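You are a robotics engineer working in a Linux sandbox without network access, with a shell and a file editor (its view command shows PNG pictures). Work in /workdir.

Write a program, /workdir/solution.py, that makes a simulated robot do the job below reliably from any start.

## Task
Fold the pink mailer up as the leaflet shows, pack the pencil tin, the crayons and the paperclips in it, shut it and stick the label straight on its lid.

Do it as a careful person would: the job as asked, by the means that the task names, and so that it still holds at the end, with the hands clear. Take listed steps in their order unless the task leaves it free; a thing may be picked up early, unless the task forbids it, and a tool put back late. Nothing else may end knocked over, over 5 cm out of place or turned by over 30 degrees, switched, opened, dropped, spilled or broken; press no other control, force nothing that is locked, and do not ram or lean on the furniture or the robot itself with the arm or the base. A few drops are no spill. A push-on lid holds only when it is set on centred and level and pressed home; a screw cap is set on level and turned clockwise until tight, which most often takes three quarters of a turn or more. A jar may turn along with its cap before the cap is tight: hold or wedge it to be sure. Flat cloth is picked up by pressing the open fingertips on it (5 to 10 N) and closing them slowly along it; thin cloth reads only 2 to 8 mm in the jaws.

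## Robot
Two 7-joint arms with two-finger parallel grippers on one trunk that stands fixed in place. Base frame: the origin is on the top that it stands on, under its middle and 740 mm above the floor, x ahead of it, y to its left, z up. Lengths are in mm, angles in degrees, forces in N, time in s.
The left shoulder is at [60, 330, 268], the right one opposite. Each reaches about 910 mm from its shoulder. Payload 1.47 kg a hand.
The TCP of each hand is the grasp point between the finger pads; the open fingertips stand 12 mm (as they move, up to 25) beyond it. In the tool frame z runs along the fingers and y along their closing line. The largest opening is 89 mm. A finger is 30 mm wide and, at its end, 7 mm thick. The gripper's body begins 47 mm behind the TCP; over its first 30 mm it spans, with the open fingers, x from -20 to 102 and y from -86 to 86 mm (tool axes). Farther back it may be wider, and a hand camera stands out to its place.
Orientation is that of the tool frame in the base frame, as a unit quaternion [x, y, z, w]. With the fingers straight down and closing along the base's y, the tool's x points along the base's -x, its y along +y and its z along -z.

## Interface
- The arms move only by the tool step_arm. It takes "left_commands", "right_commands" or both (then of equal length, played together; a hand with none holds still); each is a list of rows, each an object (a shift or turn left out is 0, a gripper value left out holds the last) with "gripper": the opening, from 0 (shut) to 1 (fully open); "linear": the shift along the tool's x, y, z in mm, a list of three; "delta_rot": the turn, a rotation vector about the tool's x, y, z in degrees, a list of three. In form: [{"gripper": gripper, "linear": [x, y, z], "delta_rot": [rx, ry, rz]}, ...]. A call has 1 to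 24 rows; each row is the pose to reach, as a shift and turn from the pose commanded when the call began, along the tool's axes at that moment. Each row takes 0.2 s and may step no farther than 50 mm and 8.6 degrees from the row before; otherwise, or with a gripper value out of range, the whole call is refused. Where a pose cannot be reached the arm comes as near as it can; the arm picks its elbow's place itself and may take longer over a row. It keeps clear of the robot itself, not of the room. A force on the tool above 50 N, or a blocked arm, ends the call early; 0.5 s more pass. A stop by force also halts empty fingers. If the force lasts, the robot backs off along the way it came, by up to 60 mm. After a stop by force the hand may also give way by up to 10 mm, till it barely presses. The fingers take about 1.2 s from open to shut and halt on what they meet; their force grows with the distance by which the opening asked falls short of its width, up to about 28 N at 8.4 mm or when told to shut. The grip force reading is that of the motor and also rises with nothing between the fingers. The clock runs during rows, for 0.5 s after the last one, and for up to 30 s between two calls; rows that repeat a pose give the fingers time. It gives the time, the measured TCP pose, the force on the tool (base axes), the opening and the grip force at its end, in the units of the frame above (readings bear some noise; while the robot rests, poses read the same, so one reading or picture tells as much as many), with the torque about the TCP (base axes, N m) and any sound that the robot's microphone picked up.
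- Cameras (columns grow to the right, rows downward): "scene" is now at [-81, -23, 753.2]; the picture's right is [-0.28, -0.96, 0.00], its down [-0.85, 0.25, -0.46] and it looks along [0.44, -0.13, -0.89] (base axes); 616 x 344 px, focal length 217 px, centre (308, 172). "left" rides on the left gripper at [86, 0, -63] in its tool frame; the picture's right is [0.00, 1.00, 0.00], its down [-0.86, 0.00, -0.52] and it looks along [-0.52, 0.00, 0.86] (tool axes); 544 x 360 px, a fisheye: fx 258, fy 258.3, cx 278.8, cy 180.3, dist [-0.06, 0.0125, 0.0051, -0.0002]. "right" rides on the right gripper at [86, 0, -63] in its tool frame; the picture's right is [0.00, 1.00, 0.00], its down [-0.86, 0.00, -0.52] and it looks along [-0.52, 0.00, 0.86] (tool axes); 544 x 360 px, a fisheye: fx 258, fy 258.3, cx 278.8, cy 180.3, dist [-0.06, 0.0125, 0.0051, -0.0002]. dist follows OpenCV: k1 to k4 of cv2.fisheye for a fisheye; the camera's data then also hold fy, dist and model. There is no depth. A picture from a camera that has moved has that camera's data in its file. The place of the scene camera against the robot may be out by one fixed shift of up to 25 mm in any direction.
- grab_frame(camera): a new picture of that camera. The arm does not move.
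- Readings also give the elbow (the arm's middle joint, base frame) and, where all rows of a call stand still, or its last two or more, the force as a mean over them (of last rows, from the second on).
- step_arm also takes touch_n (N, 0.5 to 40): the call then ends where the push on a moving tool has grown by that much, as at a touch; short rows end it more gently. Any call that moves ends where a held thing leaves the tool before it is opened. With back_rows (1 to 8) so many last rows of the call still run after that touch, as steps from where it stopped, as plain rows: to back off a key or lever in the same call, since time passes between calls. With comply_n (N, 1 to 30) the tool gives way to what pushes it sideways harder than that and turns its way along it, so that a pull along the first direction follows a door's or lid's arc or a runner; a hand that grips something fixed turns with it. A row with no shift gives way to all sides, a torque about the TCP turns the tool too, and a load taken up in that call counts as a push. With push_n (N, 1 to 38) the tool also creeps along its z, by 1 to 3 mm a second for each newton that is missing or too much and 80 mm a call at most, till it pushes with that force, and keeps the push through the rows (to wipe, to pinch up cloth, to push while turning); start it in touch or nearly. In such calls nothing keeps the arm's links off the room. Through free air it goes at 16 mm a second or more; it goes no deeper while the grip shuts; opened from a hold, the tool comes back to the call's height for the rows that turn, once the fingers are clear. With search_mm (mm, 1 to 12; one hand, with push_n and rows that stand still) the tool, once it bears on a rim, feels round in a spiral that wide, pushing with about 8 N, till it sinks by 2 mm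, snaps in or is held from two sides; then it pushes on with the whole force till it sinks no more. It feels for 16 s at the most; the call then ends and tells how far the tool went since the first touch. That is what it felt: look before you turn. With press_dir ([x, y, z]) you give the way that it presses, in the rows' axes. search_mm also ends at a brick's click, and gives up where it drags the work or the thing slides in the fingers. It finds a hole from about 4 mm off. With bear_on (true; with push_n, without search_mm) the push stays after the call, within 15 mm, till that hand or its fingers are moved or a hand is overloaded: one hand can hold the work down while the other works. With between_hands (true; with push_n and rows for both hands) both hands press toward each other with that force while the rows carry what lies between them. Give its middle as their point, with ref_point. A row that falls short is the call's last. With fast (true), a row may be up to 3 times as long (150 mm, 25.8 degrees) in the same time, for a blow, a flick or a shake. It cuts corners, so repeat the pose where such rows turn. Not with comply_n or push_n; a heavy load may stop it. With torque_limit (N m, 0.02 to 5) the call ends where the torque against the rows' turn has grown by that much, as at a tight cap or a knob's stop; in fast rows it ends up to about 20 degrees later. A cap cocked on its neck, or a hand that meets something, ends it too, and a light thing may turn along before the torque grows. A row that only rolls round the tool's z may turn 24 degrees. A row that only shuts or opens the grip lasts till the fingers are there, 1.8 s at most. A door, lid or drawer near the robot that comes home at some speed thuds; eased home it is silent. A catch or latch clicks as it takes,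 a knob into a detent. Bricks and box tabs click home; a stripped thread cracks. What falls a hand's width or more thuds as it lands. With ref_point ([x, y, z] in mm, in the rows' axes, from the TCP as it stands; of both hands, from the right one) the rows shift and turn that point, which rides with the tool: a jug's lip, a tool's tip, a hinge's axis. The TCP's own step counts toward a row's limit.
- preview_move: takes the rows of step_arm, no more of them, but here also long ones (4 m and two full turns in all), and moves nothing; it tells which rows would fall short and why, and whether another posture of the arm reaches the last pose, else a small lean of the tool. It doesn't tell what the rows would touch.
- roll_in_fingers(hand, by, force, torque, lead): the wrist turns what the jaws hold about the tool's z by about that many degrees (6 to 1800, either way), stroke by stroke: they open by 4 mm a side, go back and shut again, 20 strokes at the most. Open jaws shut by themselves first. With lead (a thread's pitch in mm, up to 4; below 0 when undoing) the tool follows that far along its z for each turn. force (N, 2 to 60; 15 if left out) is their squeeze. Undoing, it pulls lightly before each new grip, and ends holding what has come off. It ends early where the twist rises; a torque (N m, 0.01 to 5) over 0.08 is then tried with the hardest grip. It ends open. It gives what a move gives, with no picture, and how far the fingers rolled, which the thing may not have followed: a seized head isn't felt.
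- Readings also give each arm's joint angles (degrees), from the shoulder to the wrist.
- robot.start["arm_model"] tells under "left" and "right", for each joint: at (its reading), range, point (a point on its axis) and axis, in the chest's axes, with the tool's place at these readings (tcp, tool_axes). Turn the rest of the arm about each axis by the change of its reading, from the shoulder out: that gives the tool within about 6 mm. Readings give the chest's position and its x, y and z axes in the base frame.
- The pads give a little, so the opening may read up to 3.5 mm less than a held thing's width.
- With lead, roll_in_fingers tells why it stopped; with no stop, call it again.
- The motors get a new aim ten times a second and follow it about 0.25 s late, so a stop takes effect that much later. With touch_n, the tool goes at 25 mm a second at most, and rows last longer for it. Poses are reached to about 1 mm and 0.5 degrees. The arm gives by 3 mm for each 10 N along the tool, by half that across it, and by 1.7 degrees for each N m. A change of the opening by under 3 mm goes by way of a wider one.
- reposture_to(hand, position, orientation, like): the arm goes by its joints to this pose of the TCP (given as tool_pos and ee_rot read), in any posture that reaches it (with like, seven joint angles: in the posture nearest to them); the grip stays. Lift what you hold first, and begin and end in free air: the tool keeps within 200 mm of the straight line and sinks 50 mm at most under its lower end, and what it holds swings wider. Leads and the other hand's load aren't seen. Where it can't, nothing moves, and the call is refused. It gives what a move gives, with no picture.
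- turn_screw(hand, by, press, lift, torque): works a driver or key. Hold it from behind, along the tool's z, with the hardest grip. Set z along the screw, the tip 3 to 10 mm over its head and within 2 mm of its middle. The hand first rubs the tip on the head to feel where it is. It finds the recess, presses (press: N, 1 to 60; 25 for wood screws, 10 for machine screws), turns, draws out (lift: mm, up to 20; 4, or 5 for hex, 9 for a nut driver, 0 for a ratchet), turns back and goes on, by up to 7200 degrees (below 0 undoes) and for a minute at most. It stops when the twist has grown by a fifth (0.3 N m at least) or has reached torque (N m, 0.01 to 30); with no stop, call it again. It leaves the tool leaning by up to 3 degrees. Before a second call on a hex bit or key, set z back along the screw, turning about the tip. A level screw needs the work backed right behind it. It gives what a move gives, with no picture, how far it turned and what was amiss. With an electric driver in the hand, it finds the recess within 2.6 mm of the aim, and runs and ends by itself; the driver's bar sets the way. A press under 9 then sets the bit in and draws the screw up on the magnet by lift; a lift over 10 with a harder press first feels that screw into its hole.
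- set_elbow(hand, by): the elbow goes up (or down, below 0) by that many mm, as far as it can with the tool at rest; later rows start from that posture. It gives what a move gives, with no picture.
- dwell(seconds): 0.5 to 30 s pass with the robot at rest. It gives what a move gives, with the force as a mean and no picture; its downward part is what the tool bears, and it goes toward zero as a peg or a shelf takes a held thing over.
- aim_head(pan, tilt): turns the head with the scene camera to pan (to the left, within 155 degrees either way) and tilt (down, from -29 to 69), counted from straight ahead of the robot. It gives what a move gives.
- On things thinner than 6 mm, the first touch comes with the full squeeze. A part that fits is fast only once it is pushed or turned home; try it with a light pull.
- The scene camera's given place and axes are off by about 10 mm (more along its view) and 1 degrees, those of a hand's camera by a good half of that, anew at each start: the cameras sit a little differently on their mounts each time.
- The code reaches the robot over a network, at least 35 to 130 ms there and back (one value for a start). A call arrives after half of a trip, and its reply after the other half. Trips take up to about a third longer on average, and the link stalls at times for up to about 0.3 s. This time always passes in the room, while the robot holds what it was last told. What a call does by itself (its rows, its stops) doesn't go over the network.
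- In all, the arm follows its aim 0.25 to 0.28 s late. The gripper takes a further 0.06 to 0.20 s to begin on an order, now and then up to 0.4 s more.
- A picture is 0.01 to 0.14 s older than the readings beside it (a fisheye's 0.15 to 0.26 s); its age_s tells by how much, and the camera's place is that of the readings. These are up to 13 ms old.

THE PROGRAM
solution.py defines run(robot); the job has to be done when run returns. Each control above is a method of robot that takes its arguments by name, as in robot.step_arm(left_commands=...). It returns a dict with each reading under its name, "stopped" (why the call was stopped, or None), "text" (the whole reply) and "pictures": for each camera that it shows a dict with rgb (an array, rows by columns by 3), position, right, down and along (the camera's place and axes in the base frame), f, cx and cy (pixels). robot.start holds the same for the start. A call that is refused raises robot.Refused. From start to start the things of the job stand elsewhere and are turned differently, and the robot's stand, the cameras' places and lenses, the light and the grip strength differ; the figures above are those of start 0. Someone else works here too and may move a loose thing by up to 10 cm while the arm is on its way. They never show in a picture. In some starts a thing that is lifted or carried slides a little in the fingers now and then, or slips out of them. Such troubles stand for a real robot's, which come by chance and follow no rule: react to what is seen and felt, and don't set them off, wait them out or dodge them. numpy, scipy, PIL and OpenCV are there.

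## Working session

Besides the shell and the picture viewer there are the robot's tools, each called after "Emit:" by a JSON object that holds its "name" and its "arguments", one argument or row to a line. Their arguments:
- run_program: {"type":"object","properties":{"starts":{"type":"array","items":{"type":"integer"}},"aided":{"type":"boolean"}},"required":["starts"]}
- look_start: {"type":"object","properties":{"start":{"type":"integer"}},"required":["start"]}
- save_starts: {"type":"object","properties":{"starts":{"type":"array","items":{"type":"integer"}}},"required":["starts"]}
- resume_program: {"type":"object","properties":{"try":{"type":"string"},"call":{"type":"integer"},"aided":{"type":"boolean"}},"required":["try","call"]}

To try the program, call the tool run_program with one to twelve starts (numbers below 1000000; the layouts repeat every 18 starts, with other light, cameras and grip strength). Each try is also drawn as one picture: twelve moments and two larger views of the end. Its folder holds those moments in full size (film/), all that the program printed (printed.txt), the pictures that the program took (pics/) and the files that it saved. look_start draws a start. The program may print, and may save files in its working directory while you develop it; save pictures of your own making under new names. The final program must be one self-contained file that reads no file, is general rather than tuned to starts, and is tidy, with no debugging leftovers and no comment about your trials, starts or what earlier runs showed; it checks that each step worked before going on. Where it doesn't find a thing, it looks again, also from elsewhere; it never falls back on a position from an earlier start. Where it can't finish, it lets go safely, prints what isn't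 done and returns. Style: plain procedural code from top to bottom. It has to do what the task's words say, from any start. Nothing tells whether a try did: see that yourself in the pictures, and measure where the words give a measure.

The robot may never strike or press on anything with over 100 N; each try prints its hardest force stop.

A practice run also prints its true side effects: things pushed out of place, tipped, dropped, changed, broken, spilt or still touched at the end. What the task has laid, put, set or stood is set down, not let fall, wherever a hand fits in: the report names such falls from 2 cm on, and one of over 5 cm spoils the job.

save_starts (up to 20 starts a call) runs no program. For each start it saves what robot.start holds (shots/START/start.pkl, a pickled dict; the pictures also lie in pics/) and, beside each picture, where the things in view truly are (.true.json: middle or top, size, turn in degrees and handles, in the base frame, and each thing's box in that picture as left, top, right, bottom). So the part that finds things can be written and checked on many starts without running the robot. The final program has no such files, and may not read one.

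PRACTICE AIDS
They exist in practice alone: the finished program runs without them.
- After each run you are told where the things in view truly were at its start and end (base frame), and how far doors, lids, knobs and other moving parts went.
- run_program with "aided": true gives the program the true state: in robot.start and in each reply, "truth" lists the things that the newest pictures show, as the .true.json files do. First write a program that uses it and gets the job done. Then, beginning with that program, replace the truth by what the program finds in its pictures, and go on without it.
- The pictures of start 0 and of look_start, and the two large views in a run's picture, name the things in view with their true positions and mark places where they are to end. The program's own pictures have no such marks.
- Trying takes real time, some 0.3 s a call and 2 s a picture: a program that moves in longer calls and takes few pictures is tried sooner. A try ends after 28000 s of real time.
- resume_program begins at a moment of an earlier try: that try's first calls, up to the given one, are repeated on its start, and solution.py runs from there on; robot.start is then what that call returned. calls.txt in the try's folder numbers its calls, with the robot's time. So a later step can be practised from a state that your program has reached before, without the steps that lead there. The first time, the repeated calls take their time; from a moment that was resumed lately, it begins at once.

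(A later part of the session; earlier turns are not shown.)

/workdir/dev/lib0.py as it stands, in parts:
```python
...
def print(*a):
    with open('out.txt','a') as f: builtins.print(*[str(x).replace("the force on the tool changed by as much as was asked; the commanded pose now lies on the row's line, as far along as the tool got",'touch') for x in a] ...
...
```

View /workdir/pics/a.png

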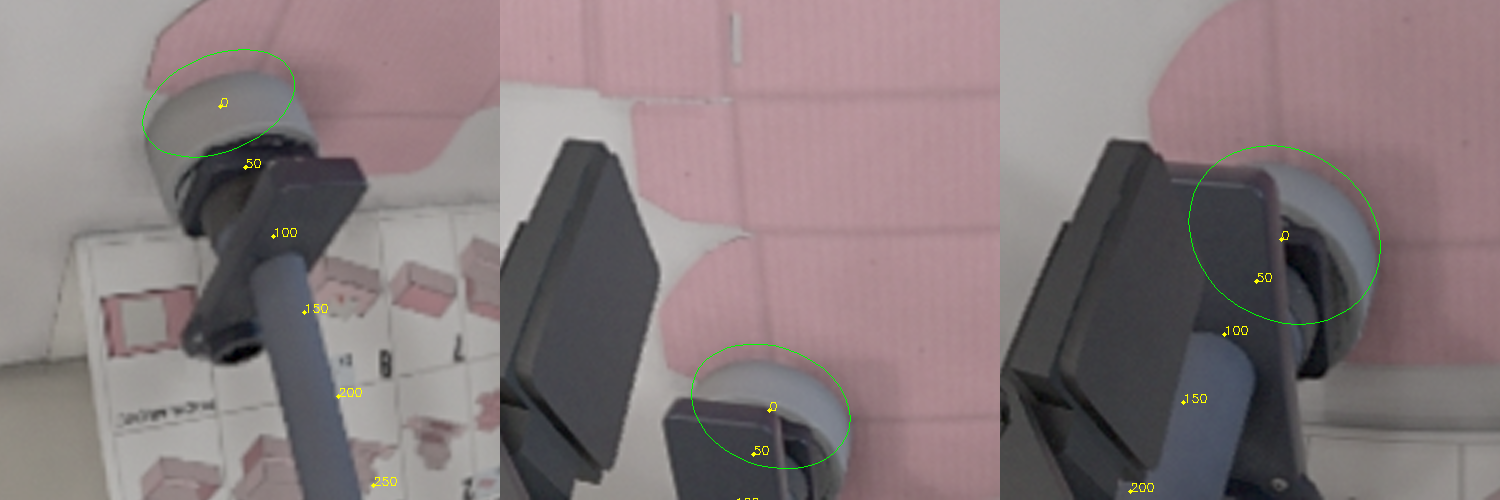

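```bash
cd /workdir && ls && cat dev/lib0.py && cat dev/e5.py && cat o && cat dev/cam.py dev/mont.py
```

```text
dev
o
pics
runs
shots
solution.py
start0
import numpy as np, cv2, pickle, time
from scipy.spatial.transform import Rotation as Rot
S={}
HANDS=('left','right')
def unit(v):
    v=np.asarray(v,float); return v/np.linalg.norm(v)
def rot(axis,deg):
    return Rot.from_rotvec(unit(axis)*np.radians(deg)).as_matrix()
def tool(z,x):
    z=unit(z); x=unit(np.asarray(x,float)-z*np.dot(x,z)); return np.column_stack([x,np.cross(z,x),z])
def down(az):
    return tool([0,0,-1],[np.cos(np.radians(az)),np.sin(np.radians(az)),0])
def rodr(a,t):
    K=np.array([[0,-a[2],a[1]],[a[2],0,-a[0]],[-a[1],a[0],0]]); return np.eye(3)+np.sin(t)*K+(1-np.cos(t))*K@K
def fk(hand,q):
    m=S['model'][hand]; R=np.eye(3); t=np.array([0,0,268.]); P=[];A=[]
    for i in range(7):
        p=np.array(m['point'][i]); a=unit(m['axis'][i])
        P.append(R@p+t); A.append(R@a)
        Ri=rodr(a,np.radians(q[i]-m['at'][i])); t=t+R@(p-Ri@p); R=R@Ri
    return R@np.array(m['tcp'])+t, R@np.array(m['tool_axes']).T, np.array(P), np.array(A)
def ik(hand,p,R,q0=None,iters=80):
    m=S['model'][hand]; lim=np.array(m['range']); sg=1 if hand=='right' else -1
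    if q0 is None:
        w=np.array(p)-R[:,2]*247-np.array(m['point'][0]); az=np.degrees(np.arctan2(w[1],w[0]))
        q0=np.array([sg*az,-15,0,125,0,70,0.]); 
        R0=fk(hand,q0)[1]; Rs=Rot.align_vectors([R[:,2]],[R0[:,2]])[0].as_matrix()@R0
        a=np.degrees(np.arctan2(R[:,0]@Rs[:,1],R[:,0]@Rs[:,0])); q0[6]=sg*a
    q=np.array(q0,float)
    for it in range(iters):
        t,Rc,P,A=fk(hand,q)
        e=np.r_[(np.array(p)-t)/300,Rot.from_matrix(R@Rc.T).as_rotvec()]
        J=np.vstack([np.cross(A,t-P).T/300,A.T]); Ji=J.T@np.linalg.inv(J@J.T+1e-3*np.eye(6))
        g=np.zeros(7); g[2]=-np.radians(q[2])*0.3*(it<iters-15)
        dq=np.degrees(Ji@e+(np.eye(7)-Ji@J)@g); dq*=min(1,15/max(1e-9,abs(dq).max()))
        q=np.clip(q+dq,lim[:,0]+2,lim[:,1]-2)
    return q,np.linalg.norm(e)*300
def note(r):
    if 'left_tool_pos' in r: S['r']=r
    for t in r.get('truth',[]): S['T'][t['name'].replace('pink mailer ','')]=dict(t,t=S['r']['time'])
    S['log'].append({k:v for k,v in r.items() if k not in('pictures','arm_model')})
    return r
def pose(h):
    r=S['r']; return np.array(r[h+'_tool_pos']),Rot.from_quat(r[h+'_ee_rot']).as_matrix()
def force(h): return np.array(S['r'][h+'_contact_force'])
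def init(robot):
    S.update(robot=robot,T={},log=[],model=robot.start.get('arm_model',MODEL)); note(robot.start)
    S['cmd']={h:pose(h) for h in HANDS}
def rep(h,p,R):
    q,e=ik(h,p,R); guard(np.array(p)-[0,0,15],R,S['r'][h+'_width'])
    try: r=note(S['robot'].reposture_to(hand=h,position=[float(x) for x in p],orientation=Rot.from_matrix(R).as_quat().tolist(),like=q.tolist()))
    except S['robot'].Refused as ex: print('REFUSED',h,p,ex,q.round(),e); return
    S['cmd'][h]=pose(h) if r['stopped'] else (np.array(p,float),R)
    if r['stopped']: print('STOP rep',r['stopped'])
def move(paths,mm=30,deg=7,**kw):
    """paths: hand -> list of (p,R,grip); equal lengths"""
    hs=list(paths); n=len(paths[hs[0]]); seq={h:[] for h in hs}; last={h:S['cmd'][h] for h in hs}
    for i in range(n):
        tg={}
        for h in hs:
            w=paths[h][i]; tg[h]=(last[h][0] if w[0] is None else np.array(w[0],float), last[h][1] if len(w)<2 or w[1] is None else w[1], w[2] if len(w)>2 else None)
        rv={h:Rot.from_matrix(last[h][1].T@tg[h][1]).as_rotvec() for h in hs}
        k=max(1,max(int(np.ceil(max(np.linalg.norm(tg[h][0]-last[h][0])/mm,np.degrees(np.linalg.norm(rv[h]))/deg))) for h in hs))
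        for h in hs:
            for j in range(1,k+1): seq[h].append((last[h][0]+(tg[h][0]-last[h][0])*j/k,last[h][1]@Rot.from_rotvec(rv[h]*j/k).as_matrix(),tg[h][2]))
            last[h]=tg[h][:2]
    a=0
    while a<len(seq[hs[0]]):
        args={}
        for h in hs:
            p0,R0=S['cmd'][h]; rows=[]
            for p,R,g in seq[h][a:a+24]:
                guard(p,R,S['r'][h+'_width'] if g is None else g)
                row={'linear':(R0.T@(p-p0)).tolist(),'delta_rot':np.degrees(Rot.from_matrix(R0.T@R).as_rotvec()).tolist()}
                if g is not None: row['gripper']=float(np.clip(g/89,0,1))
                rows.append(row)
            args[h+'_commands']=rows
        r=note(S['robot'].step_arm(**args,**kw))
        ex={k:v for k,v in r.items() if not k.startswith(('left_','right_','chest','head','left joints','right joints','stopped')) and k not in('text','time','truth','pictures','stops so far')}
        if ex: print('  EXTRA',ex)
        if r['stopped']:
            for h in HANDS: S['cmd'][h]=pose(h)
            if 'held thing' in r['stopped']:
                print('  (left tool)'); a+=int(r['stopped'].split('row ')[1].split()[0])-1; continue
            if 'as was asked' not in r['stopped']: print('  STOP',r['stopped'])
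            break
        for h in hs:
            p,R,_=seq[h][a:a+24][-1]; pm,Rm=pose(h); er=np.linalg.norm(pm-p); ea=np.degrees(Rot.from_matrix(R.T@Rm).magnitude())
            F=np.array(r.get(h+'_mean force',force(h)))
            if 'push_n' in kw: S['cmd'][h]=(p,R)
            elif any(k.startswith(h+' hand out') for k in r): S['cmd'][h]=(pm,Rm); print('SHORT',h,round(er,1),round(ea,1),r[h+'_joint angles'])
            elif np.linalg.norm(F)<1.2 and (er>1.2 or ea>0.6): S['cmd'][h]=(pm,Rm); print('  resync',h,round(er,1),round(ea,1))
            else: S['cmd'][h]=(p,R)
        a+=24
    return r
def guard(p,R,g):
    pts=[(x,s*(g/2+7),tipz(g)) for x in(-15,15) for s in(-1,1)]+[(0,s*(54+g*.36),-36-g*.36) for s in(-1,1)]+[(102,0,-65),(-62,0,-80)]
    z=(np.array(pts)@R.T+p)[:,2].min()
    if z<-9: raise RuntimeError(f'floor {z} {p}')
def go(h,*wps,**kw): return move({h:list(wps)},**kw)
def snap(c,name=None):
    r=note(S['robot'].grab_frame(camera=c)); p=r['pictures'][c]
    if name:
        pickle.dump((p,S['r'] if 'pictures' not in S['r'] else {k:v for k,v in S['r'].items() if k!='pictures'},r.get('truth')),open(name+'.pkl','wb')); cv2.imwrite(name+'.png',p['rgb'][:,:,::-1])
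    return p
def save(): pickle.dump(S['log'],open('log.pkl','wb'))
def camlook(h,c,target,xdir):
    """tool pose for camera at c looking at target; xdir = rough tool x"""
    C=tool(np.array(target,float)-c,xdir); R=C@rot([0,1,0],31.15)
    return np.array(c,float)-R@np.array([86,0,-63.]),R
MODEL= {'left': {'at': [41.91, 4.95, 7.93, 95.48, -0.69, 79.62, -130.06], 'range': [[-175.0, 175.0], [-116.0, 118.0], [-175.0, 175.0], [-3.0, 181.0], [-175.0, 175.0], [-95.0, 178.0], [-175.0, 175.0]], 'point': [[60.0, 330.0, 0.0], [60.0, 330.0, 0.0], [78.8, 313.1, 291.9], [112.5, 273.1, 287.5], [339.1, 5.2, 302.0], [339.1, 5.2, 302.0], [388.0, -53.0, 205.0]], 'axis': [[0.0, 0.0, -1.0], [0.668, 0.7442, 0.0], [-0.0642, 0.0576, -0.9963], [0.7639, 0.6452, -0.0119], [-0.6331, 0.7528, 0.1802], [0.7654, 0.6436, 0.0], [0.0, 0.0, 1.0]], 'slides': [False, False, False, False, False, False, False], 'tcp': [388.0, -53.0, 55.2], 'tool_axes': [[-1.0, 0.0, 0.0], [0.0, 1.0, 0.0], [0.0, 0.0, -1.0]]}, 'right': {'at': [-89.46, -14.88, 0.58, 124.01, 0.15, 70.87, 91.05], 'range': [[-175.0, 175.0], [-116.0, 118.0], [-175.0, 175.0], [-3.0, 181.0], [-175.0, 175.0], [-95.0, 178.0], [-175.0, 175.0]], 'point': [[60.0, -330.0, 0.0], [60.0, -330.0, 0.0], [59.3, -254.8, 283.2], [60.3, -305.5, 296.7], [66.9, -654.4, 257.6], [66.9, -654.4, 257.6], [68.3, -730.4, 160.6]], 'axis': [[0.0, 0.0, 1.0], [1.0, 0.0095, 0.0], [-0.0024, 0.2567, 0.9665], [0.9998, 0.0193, -0.0026], [0.0173, -0.9446, -0.3278], [0.9998, 0.0184, 0.0], [0.0, 0.0, -1.0]], 'slides': [False, False, False, False, False, False, False], 'tcp': [68.3, -730.4, 10.8], 'tool_axes': [[-1.0, 0.0, 0.0], [0.0, 1.0, 0.0], [0.0, 0.0, -1.0]]}}
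def tipz(g): return 12+np.sqrt(55**2-(g/2-9.035)**2)-42.04
def at(p,R,g=0,off=(0,0)):
    """TCP pose that puts the fingertip point (off in tool x,y) at p"""
    return (np.array(p,float)-R@np.array([off[0],off[1],tipz(g)]),R,g)
def ang(*names):
    T=S['T']; return ' '.join(f"{n}={T[n]['now']:.0f}{'' if T[n]['t']==S['r']['time'] else '?'}" for n in names if n in T)
def mp():
    t=S['T']['pink mailer']; return f"{t['centre']} yaw {t['yaw']} tilt {t['tilt']}"+('' if t['t']==S['r']['time'] else '?')
def st(tag,*names):
    T=S['T']; names=names or [n for n in T if 'now' in T[n] and abs(T[n]['now'])>0.5]
    print(f"{S['r']['time']:.0f}s",tag,mp(),ang(*names),'FL',force('left').round(1),'FR',force('right').round(1))
import builtins
def print(*a):
    with open('out.txt','a') as f: builtins.print(*[str(x).replace("the force on the tool changed by as much as was asked; the commanded pose now lies on the row's line, as far along as the tool got",'touch') for x in a],file=f)
FLAT={'pink mailer':(0,0),'front wall':(0,-64),'back wall':(0,64),'right outer wall':(108,0),'left outer wall':(-108,0)}
def frame():
    T=S['T']; A=[];B=[]
    for n,uv in FLAT.items():
        if n in T and T[n]['t']==S['r']['time']: A.append(complex(*uv)); B.append(complex(*T[n].get('pivot',T[n]['centre'])[:2]))
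    A=np.array(A);B=np.array(B); w=np.sum((B-B.mean())*np.conj(A-A.mean()))+3000*np.exp(1j*np.radians(T['pink mailer']['yaw'])); w/=abs(w); c=B.mean()-w*A.mean()
    S['c']=np.array([c.real,c.imag,0]); S['M']=rot([0,0,1],np.degrees(np.angle(w)))
def W(p): return S['c']+S['M']@np.array(p,float)
def mat(p,R,g=0,off=(0,0)): return at(W(p),S['M']@R,g,off)
def mf(h): return (S['M'].T@np.array(S['r'].get(h+'_mean force',S['r'][h+'_contact_force']))).round(2)
def mtip(h,g=0,off=(0,0)):
    p,R=pose(h); return S['M'].T@(p+R@np.array([off[0],off[1],tipz(g)])-S['c'])
def st(tag,*names):
    T=S['T']; names=names or [n for n in T if 'now' in T[n] and abs(T[n]['now'])>0.5]
    print(f"{len(S['log'])-1} {S['r']['time']:.0f}s",tag,mp(),ang(*names),'FL',mf('left'),'FR',mf('right'))
H=(None,)
def go(h,*wps,**kw):
    paths={h:list(wps)}
    for o in S.get('hold',()):
        if o!=h: paths[o]=[H]*len(wps)
    return move(paths,**kw)
def run(robot):
    init(robot); frame()
    u=30
    R=rot([1,0,0],-25)@down(90)
    rep('left',*mat([u,25,120],R)[:2])
    go('left',mat([u,25,15],R,0,(15,0))); go('left',mat([u,40,10],R,0,(15,0))); go('left',mat([u,40,-5],R,0,(15,0)),mm=2,touch_n=5); go('left',H,H,H,H,push_n=22,bear_on=True); st('hold'); print(mtip('left',0,(15,0)))
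    h='right'; R0=down(180)  # tool y=+v ; B at -y
    def P(v,z,a=3): return mat([u,v,z],rot([1,0,0],a)@R0,89,(0,-44.5))
    def more():
        g=S['r']['right_width']; print('     ',g,mtip(h,g,(0,-g/2)).round(1))
    rep(h,*P(-146,80)[:2]); frame()
    go(h,P(-143,8)); go(h,P(-143,-4),mm=2,touch_n=2); st('touch'); more()
    z=mtip(h,89,(0,-44.5))[2]
    v=-140
    while v<-132:
        go(h,P(v,z),H,H,H); st(f'v {v}'); more()
        if mf(h)[1]<-8: break
        v+=1
    r0=-v-64
    for a in (2,4,7,10,15,20,25,30,35,40,50,60):
        go(h,P(-64-r0*np.cos(np.radians(a)),z+r0*np.sin(np.radians(a))),H,H,H,mm=3); st(f'a {a}'); more()
        if S['T']['front wall']['now']<1 and a>3: break
    p=S['cmd'][h][0]
    go(h,(p+[30,0,10],),H,H,mm=3); st('off')
    for i in range(3): note(robot.dwell(seconds=5)); st('wait')
    snap('scene')
    print(S['r']['left_joint angles'],S['r']['right_joint angles'])
    save()
#!/bin/bash
date +%H:%M; cd /workdir; d=$(ls -d runs/* | sort -V | tail -1); echo $d; cut -c1-${1:-260} $d/out.txt
import numpy as np,cv2,pickle
def project(p,X):
    X=np.asarray(X,float); d=X-p['position']; x=d@p['right']; y=d@p['down']; z=d@p['along']
    if 'dist' in p:
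        r=np.hypot(x,y)+1e-9; t=np.arctan2(r,z); k=p['dist']; td=t*(1+k[0]*t**2+k[1]*t**4+k[2]*t**6+k[3]*t**8)
        return np.stack([p['f']*td*x/r+p['cx'],p['fy']*td*y/r+p['cy']],-1)
    z=np.maximum(z,1e-3)
    return np.stack([p['f']*x/z+p['cx'],p['f']*y/z+p['cy']],-1)
def rect(p,o,ex,ey,xr,yr,s,grid=0):
    xs=np.arange(xr[0],xr[1],1/s); ys=np.arange(yr[0],yr[1],1/s)
    X=np.array(o,float)+xs[None,:,None]*np.array(ex,float)+ys[:,None,None]*np.array(ey,float)
    uv=project(p,X).astype(np.float32); im=cv2.remap(np.ascontiguousarray(p['rgb'][:,:,::-1]),uv[...,0],uv[...,1],cv2.INTER_CUBIC)
    if grid:
        im=np.clip(255*(im/255.)**0.7*1.1,0,255).astype(np.uint8); ov=im.copy()
        for x in range(int(np.ceil(xr[0]/grid))*grid,xr[1],grid):
            c=int((x-xr[0])*s); cv2.line(ov,(c,0),(c,9999),(255,255,0),1); cv2.putText(im,str(x),(c+1,10),0,0.35,(0,255,255)); cv2.putText(ov,str(x),(c+1,10),0,0.35,(0,255,255))
        for y in range(int(np.ceil(yr[0]/grid))*grid,yr[1],grid):
            c=int((y-yr[0])*s); cv2.line(ov,(0,c),(9999,c),(255,255,0),1); cv2.putText(im,str(y),(0,c-1),0,0.35,(0,255,255)); cv2.putText(ov,str(y),(0,c-1),0,0.35,(0,255,255))
        im=cv2.addWeighted(im,0.75,ov,0.25,0)
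    return im
import sys,cv2,numpy as np
# mont.py cols scale files...
cols=int(sys.argv[1]); sc=float(sys.argv[2]); ims=[]
for f in sys.argv[3:]:
    im=cv2.imread(f); im=cv2.resize(im,None,fx=sc,fy=sc,interpolation=cv2.INTER_AREA if sc<1 else cv2.INTER_CUBIC)
    cv2.putText(im,f[-34:-4],(3,12),0,0.4,(0,255,255),1); ims.append(im)
H=max(i.shape[0] for i in ims); W=max(i.shape[1] for i in ims)
out=np.zeros((H*((len(ims)+cols-1)//cols),W*cols,3),np.uint8)
for k,i in enumerate(ims): out[k//cols*H:k//cols*H+i.shape[0],k%cols*W:k%cols*W+i.shape[1]]=i
cv2.imwrite('/workdir/pics/a.png',out)
```

View /workdir/start0/pics/000_scene.png

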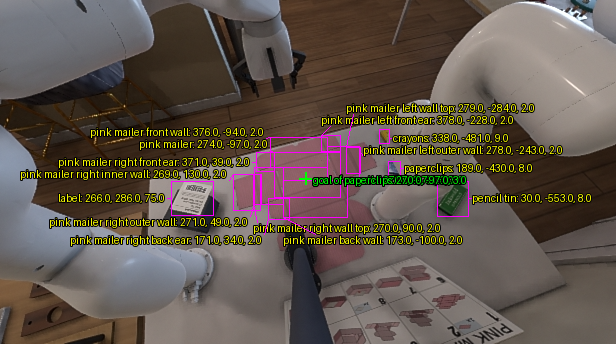

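```bash
cd /workdir && ls runs runs/005_start0 runs/013_start0 runs/004_start15/pics 2>/dev/null | head -100; python dev/mont.py 2 1.2 runs/005_start0/top0.png runs/005_start0/top1.png runs/005_start0/label0.png runs/005_start0/pole.png; python - <<'E'
import json,glob
for s in range(18):
    T={}
    for f in glob.glob(f'/workdir/shots/{s}/pics/*.true.json'):
        d=json.load(open(f))
        for t in (d if isinstance(d,list) else d.get('things',d.get('truth',[]))): T[t['name']]=t
    print(s,' | '.join(f"{n[:6]} {T[n].get('centre',T[n].get('top'))} {T[n].get('yaw')}" for n in ('pink mailer','pencil tin','crayons','paperclips','label') if n in T))
E
```

```text
runs:
003_start15
004_start15
005_start0
006_start0
007_start0
008_start0
009_start0
010_start0
011_start0
012_start0
013_start0

runs/004_start15/pics:
000_left.json
000_left.png
000_right.json
000_right.png
000_scene.json
000_scene.png
002_right.json
002_right.png
006_left.json
006_left.png
008_left.json
008_left.png
010_left.json
010_left.png
012_left.json
012_left.png
014_left.json
014_left.png
016_left.json
016_left.png

runs/005_start0:
calls.txt
film
film.png
grip-90_0.pkl
grip-90_0.png
grip-90_50.pkl
grip-90_50.png
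grip-90_89.pkl
grip-90_89.png
grip0_0.pkl
grip0_0.png
grip0_50.pkl
grip0_50.png
grip0_89.pkl
grip0_89.png
label0.pkl
label0.png
label1.pkl
label1.png
log.pkl
pics
pole.pkl
pole.png
printed.txt
solution.py
top0.pkl
top0.png
top1.pkl
top1.png
top2.pkl
top2.png
top3.pkl
top3.png

runs/013_start0:
calls.txt
film
film.png
log.pkl
out.txt
pics
printed.txt
solution.py
0 pink m [274.0, -97.0, 2.0] 91.0 | pencil [30.0, -553.0, 8.0] -59.0 | crayon [338.0, -481.0, 9.0] -88.0 | paperc [189.0, -430.0, 8.0] 61.0 | label [266.0, 286.0, 75.0] 62.0
1 pink m [244.0, -110.0, 2.0] 92.0 | pencil [252.0, -567.0, 8.0] 101.0 | crayon [196.0, -428.0, 9.0] -13.0 | paperc [354.0, -405.0, 8.0] -129.0 | label [89.0, 185.0, 75.0] 112.0
2 pink m [222.0, -81.0, 2.0] 50.0 | pencil [71.0, -530.0, 8.0] 173.0 | crayon [251.0, -451.0, 9.0] -173.0 | paperc [204.0, -609.0, 8.0] 130.0 | label [300.0, 310.0, 75.0] 116.0
3 pink m [314.0, 82.0, 2.0] 85.0 | pencil [-3.0, -163.0, 8.0] -160.0 | crayon [171.0, -269.0, 9.0] -67.0 | paperc [343.0, -298.0, 8.0] -35.0
4 pink m [289.0, 190.0, 2.0] 61.0 | pencil [89.0, -86.0, 8.0] 82.0 | crayon [286.0, -124.0, 9.0] 153.0 | paperc [244.0, -292.0, 8.0] -160.0
5 pink m [254.0, -134.0, 2.0] 70.0 | pencil [139.0, -574.0, 8.0] 62.0 | crayon [322.0, -484.0, 9.0] 84.0 | paperc [324.0, -381.0, 8.0] 1.0 | label [282.0, 275.0, 75.0] 103.0
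6 pink m [263.0, 188.0, 2.0] 101.0 | pencil [33.0, -186.0, 8.0] 92.0 | crayon [182.0, -149.0, 9.0] 87.0 | paperc [282.0, -192.0, 8.0] 26.0 | label [106.0, 563.0, 75.0] 121.0
7 pink m [249.0, 146.0, 2.0] 114.0 | pencil [62.0, -194.0, 8.0] -100.0 | crayon [336.0, -204.0, 9.0] -23.0 | paperc [225.0, -166.0, 8.0] 109.0 | label [155.0, 480.0, 75.0] 77.0
8 pink m [240.0, -167.0, 2.0] 98.0 | pencil [-11.0, -448.0, 8.0] 106.0 | crayon [152.0, -464.0, 9.0] 21.0 | paperc [228.0, -592.0, 8.0] -58.0 | label [-1.0, 157.0, 75.0] 86.0
9 pink m [282.0, 83.0, 2.0] 78.0 | pencil [202.0, -346.0, 8.0] 119.0 | crayon [340.0, -223.0, 9.0] -81.0 | paperc [69.0, -139.0, 8.0] -79.0 | label [287.0, 498.0, 75.0] 128.0
10 pink m [242.0, 184.0, 2.0] 70.0 | pencil [25.0, -145.0, 8.0] 83.0 | crayon [354.0, -111.0, 9.0] 179.0 | paperc [309.0, -245.0, 8.0] -60.0 | label [207.0, 564.0, 75.0] 82.0
11 pink m [267.0, 105.0, 2.0] 61.0 | pencil [42.0, -183.0, 8.0] -131.0 | crayon [154.0, -229.0, 9.0] 85.0 | paperc [270.0, -219.0, 8.0] 124.0 | label [138.0, 472.0, 75.0] 54.0
12 pink m [243.0, 150.0, 2.0] 61.0 | pencil [34.0, -206.0, 8.0] 162.0 | crayon [194.0, -182.0, 9.0] 3.0 | paperc [346.0, -170.0, 8.0] 34.0 | label [126.0, 480.0, 75.0] 76.0
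13 pink m [278.0, 188.0, 2.0] 75.0 | pencil [94.0, -230.0, 8.0] 175.0 | crayon [279.0, -212.0, 9.0] 172.0 | paperc [333.0, -126.0, 8.0] -100.0 | label [48.0, 537.0, 75.0] 59.0
14 pink m [277.0, -150.0, 2.0] 108.0 | pencil [93.0, -507.0, 8.0] 59.0 | crayon [209.0, -488.0, 9.0] -61.0 | paperc [311.0, -505.0, 8.0] 16.0 | label [94.0, 139.0, 75.0] 76.0
15 pink m [113.0, -151.0, 2.0] -93.0 | pencil [323.0, 153.0, 8.0] 153.0 | crayon [169.0, 237.0, 9.0] -62.0 | paperc [69.0, 216.0, 8.0] 121.0 | label [289.0, -464.0, 75.0] -87.0
16 pink m [246.0, -178.0, 2.0] 75.0 | pencil [188.0, -563.0, 8.0] 171.0 | crayon [101.0, -664.0, 9.0] 150.0 | paperc [313.0, -427.0, 8.0] -11.0 | label [23.0, 141.0, 75.0] 54.0
17 pink m [282.0, 176.0, 2.0] 97.0 | pencil [300.0, -136.0, 8.0] -1.0 | crayon [2.0, -213.0, 9.0] 77.0 | paperc [222.0, -237.0, 8.0] -174.0 | label [163.0, 598.0, 75.0] 79.0
```

View /workdir/pics/a.png

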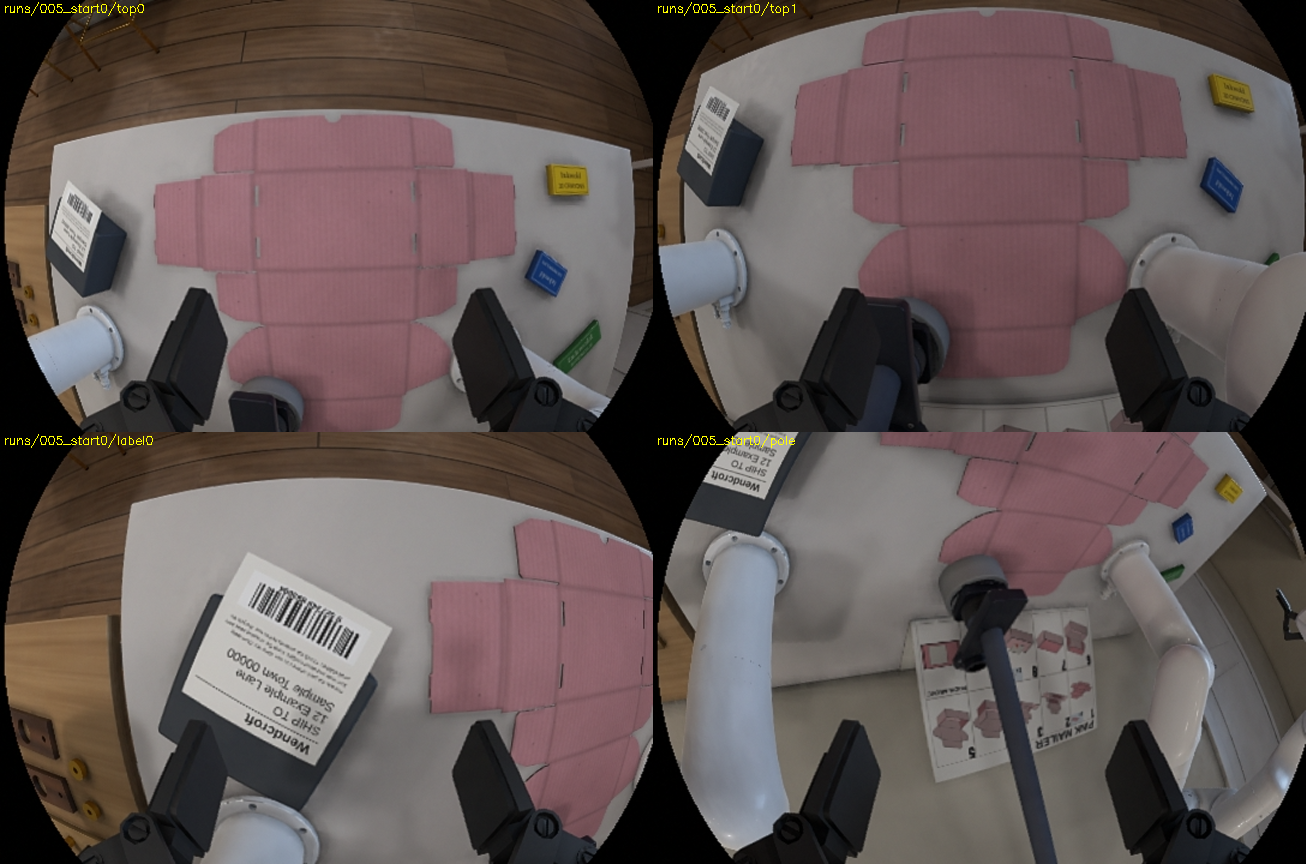

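```bash
cd /workdir && python dev/mont.py 2 1.3 runs/004_start15/pics/006_left.png runs/004_start15/pics/008_left.png runs/004_start15/pics/012_left.png runs/004_start15/pics/014_left.png; cat runs/013_start0/out.txt | cut -c1-200; cat runs/013_start0/printed.txt | tail -20; python - <<'E'
import json
d=json.load(open('/workdir/shots/0/pics/000_scene.true.json'))
print(json.dumps(d)[:3500])
E
```

```text
5 7s hold [275.0, -99.0, 2.0] yaw 91.0 tilt 0  FL [ 5.81  4.91 17.65] FR [ 0.07  0.17 -0.17]
[27.95992719 38.27267951  2.52746971]
8 13s touch [276.0, -99.0, 2.0] yaw 91.0 tilt 0  FL [ 5.63  5.67 20.3 ] FR [ 0.29 -0.41  1.2 ]
      89.1 [  30.1 -143.8    0.5]
9 15s v -140 [276.0, -99.0, 2.0] yaw 91.0 tilt 0  FL [ 5.42  5.42 20.25] FR [-0.19  0.03  0.15]
      89.1 [  30.2 -139.1    0.6]
10 16s v -139 [276.0, -99.0, 2.0] yaw 91.0 tilt 0  FL [ 5.44  5.2  20.22] FR [-0.6  -1.45  0.01]
      89.1 [  30.3 -138.7    0.8]
11 18s v -138 [276.0, -99.0, 2.0] yaw 91.0 tilt 0  FL [ 5.53  5.04 20.11] FR [ 0.57 -3.02 -0.46]
      89.1 [  30.1 -138.5    1.3]
12 19s v -137 [276.0, -99.0, 2.0] yaw 91.0 tilt 0  FL [ 5.36  5.34 20.32] FR [-0.15 -4.21 -0.04]
      89.1 [  30.1 -138.5    1.3]
13 20s v -136 [276.0, -99.0, 2.0] yaw 91.0 tilt 0 front wall=1 FL [ 5.08  5.26 19.84] FR [-0.62 -5.5  -0.41]
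      89.1 [  30.2 -138.5    1.4]
14 22s v -135 [276.0, -99.0, 2.0] yaw 91.0 tilt 0 front wall=1 FL [ 5.44  5.29 20.2 ] FR [-0.89 -6.77 -0.5 ]
      89.1 [  30.1 -138.4    1.8]
15 23s v -134 [276.0, -99.0, 2.0] yaw 91.0 tilt 0 front wall=2 FL [ 5.23  5.58 20.29] FR [-1.08 -8.23  0.23]
      89.0 [  30.1 -138.4    3. ]
16 24s a 2 [276.0, -99.0, 2.0] yaw 91.0 tilt 0 front wall=3 FL [ 5.04  5.1  20.14] FR [-0.72 -8.82 -0.53]
      89.0 [  30.2 -138.2    4.8]
17 26s a 4 [276.0, -99.0, 2.0] yaw 91.0 tilt 0 front wall=5 FL [ 5.36  5.14 20.12] FR [-0.2  -9.   -0.73]
      89.0 [  30.1 -137.9    6.8]
18 27s a 7 [276.0, -99.0, 2.0] yaw 91.0 tilt 0 front wall=8 FL [ 5.14  5.4  19.99] FR [-0.83 -8.35 -0.43]
      89.0 [  30.  -137.8   10.4]
19 29s a 10 [276.0, -99.0, 2.0] yaw 91.0 tilt 0 front wall=10 FL [ 5.11  5.16 19.87] FR [-0.26 -8.97 -1.  ]
      89.0 [  30.  -137.1   13.2]
20 30s a 15 [276.0, -99.0, 2.0] yaw 91.0 tilt 0 front wall=15 FL [ 5.16  5.19 20.37] FR [-0.37 -8.9  -1.52]
      89.0 [  30.  -135.7   19.9]
21 32s a 20 [276.0, -99.0, 2.0] yaw 91.0 tilt 0 front wall=19 FL [ 4.99  5.22 20.16] FR [-1.23 -8.28 -1.18]
      89.0 [  30.1 -133.8   25.1]
22 34s a 25 [276.0, -99.0, 2.0] yaw 91.0 tilt 0 front wall=24 FL [ 4.86  5.61 20.37] FR [-1.27 -8.06 -0.26]
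      89.0 [  30.1 -131.    31.8]
23 36s a 30 [276.0, -99.0, 2.0] yaw 91.0 tilt 0 front wall=6 FL [ 4.44  5.41 19.73] FR [ 0.18 -0.39  0.24]
      88.7 [  29.9 -123.9   34.7]
24 38s a 35 [276.0, -99.0, 2.0] yaw 91.0 tilt 0 front wall=6 FL [ 4.54  5.12 19.79] FR [ 0.04 -0.15 -0.28]
      88.7 [  30.8 -121.    40.5]
25 39s a 40 [276.0, -99.0, 2.0] yaw 91.0 tilt 0 front wall=6 FL [ 4.6   5.19 19.89] FR [ 0.06  0.25 -0.02]
      88.7 [  30.  -116.9   45.1]
26 42s a 50 [276.0, -99.0, 2.0] yaw 91.0 tilt 0 front wall=6 FL [ 4.76  5.18 19.84] FR [-0.05 -0.18 -0.24]
      88.7 [  30.4 -108.2   53.8]
27 44s a 60 [276.0, -99.0, 2.0] yaw 91.0 tilt 0 front wall=6 FL [ 5.03  5.48 22.14] FR [-0.17 -0.18  0.31]
      88.7 [ 30.  -97.9  60.5]
28 47s off [276.0, -99.0, 2.0] yaw 91.0 tilt 0 front wall=6 FL [ 4.62  5.21 22.6 ] FR [ 0.15 -0.16 -0.02]
29 52s wait [276.0, -100.0, 2.0] yaw 91.0 tilt 0 front wall=6 FL [ 4.68  5.12 22.48] FR [ 0.01 -0.   -0.07]
30 58s wait [276.0, -100.0, 2.0] yaw 91.0 tilt 0 front wall=6 FL [ 4.46  4.99 22.08] FR [ 0.    0.16 -0.05]
31 63s wait [276.0, -100.0, 2.0] yaw 91.0 tilt 0 front wall=6 FL [ 4.77  5.31 22.34] FR [-0.04  0.   -0.09]
[55.0, 15.5, 17.2, 137.1, -58.0, 33.7, -56.4] [31.0, 2.0, 9.4, 140.6, 2.4, 39.8, 127.2]
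{"time_s": 0.0, "things": [{"name": "pink mailer", "centre": [274.0, -97.0, 2.0], "size": [216.0, 128.0, 3.0], "yaw": 91.0, "tilt": 0, "foot_top_z": [0.0, 3.0], "box": [274, 152, 340, 197]}, {"name": "pencil tin", "centre": [30.0, -553.0, 8.0], "size": [125.0, 50.0, 16.0], "yaw": -59.0, "tilt": 0, "foot_top_z": [0.0, 16.0], "box": [437, 181, 468, 216]}, {"name": "pink mailer inside", "top": [270.0, -97.0, 3.0], "size": [172.0, 101.0], "yaw": 91.0}, {"name": "crayons", "centre": [338.0, -481.0, 9.0], "size": [95.0, 48.0, 17.0], "yaw": -88.0, "tilt": 0, "foot_top_z": [0.0, 17.0], "box": [379, 129, 389, 143]}, {"name": "paperclips", "centre": [189.0, -430.0, 8.0], "size": [75.0, 48.0, 16.0], "yaw": 61.0, "tilt": 0, "foot_top_z": [0.0, 16.0], "box": [388, 161, 400, 176]}, {"name": "label", "centre": [266.0, 286.0, 75.0], "size": [100.0, 100.0, 0.0], "yaw": 62.0, "tilt": 0, "foot_top_z": [74.0, 76.0], "box": [171, 181, 213, 215]}, {"name": "pink mailer front wall", "centre": [376.0, -94.0, 2.0], "moves": "turns", "axis": [0.03, -1.0, 0.0], "pivot": [338.0, -95.0, 2.0], "now": 0.0, "shut_open": [90.0, 0.0], "box": [270, 137, 327, 167]}, {"name": "pink mailer right front ear", "centre": [371.0, 39.0, 2.0], "handles": [[367.0, 62.0, 2.0]], "moves": "turns", "axis": [1.0, 0.03, 0.0], "pivot": [374.0, 10.0, 2.0], "now": -0.0, "shut_open": [90.0, 0.0], "box": [256, 152, 274, 171]}, {"name": "pink mailer right outer wall", "centre": [271.0, 49.0, 2.0], "moves": "turns", "axis": [1.0, 0.03, 0.0], "pivot": [272.0, 11.0, 2.0], "now": -0.0, "shut_open": [90.0, 0.0], "box": [254, 167, 283, 204]}, {"name": "pink mailer left front ear", "centre": [378.0, -228.0, 2.0], "handles": [[375.0, -251.0, 2.0]], "moves": "turns", "axis": [-1.0, -0.03, 0.0], "pivot": [379.0, -199.0, 2.0], "now": -0.0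, "shut_open": [90.0, 0.0], "box": [321, 135, 340, 151]}, {"name": "pink mailer right wall top", "centre": [270.0, 90.0, 2.0], "moves": "turns", "axis": [1.0, 0.03, 0.0], "pivot": [270.0, 86.0, 2.0], "now": 0.0, "shut_open": [90.0, 0.0], "box": [253, 174, 261, 204]}, {"name": "pink mailer right inner wall", "centre": [269.0, 130.0, 2.0], "handles": [[268.0, 159.0, 2.0]], "moves": "turns", "axis": [1.0, 0.03, 0.0], "pivot": [270.0, 93.0, 2.0], "now": 0.0, "shut_open": [90.0, 0.0], "box": [233, 174, 260, 210]}, {"name": "pink mailer left outer wall", "centre": [278.0, -243.0, 2.0], "moves": "turns", "axis": [-1.0, -0.03, 0.0], "pivot": [277.0, -205.0, 2.0], "now": -0.0, "shut_open": [90.0, 0.0], "box": [327, 146, 359, 180]}, {"name": "pink mailer back wall", "centre": [173.0, -100.0, 2.0], "moves": "turns", "axis": [-0.03, 1.0, 0.0], "pivot": [210.0, -99.0, 2.0], "now": -0.0, "shut_open": [90.0, 0.0], "box": [283, 180, 347, 217]}, {"name": "pink mailer right back ear", "centre": [171.0, 34.0, 2.0], "handles": [[174.0, 57.0, 2.0]], "moves": "turns", "axis": [1.0, 0.03, 0.0], "pivot": [170.0, 5.0, 2.0], "now": 0.0, "shut_open": [90.0, 0.0], "box": [268, 198, 289, 219]}, {"name": "pink mailer left wall top", "centre": [279.0, -284.0, 2.0], "moves": "turns", "axis": [-1.0, -0.03, 0.0], "pivot": [279.0, -280.0, 2.0], "now": 0.0, "shut_open": [90.0, 0.0], "box": [346, 147, 360, 173]}]}
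```

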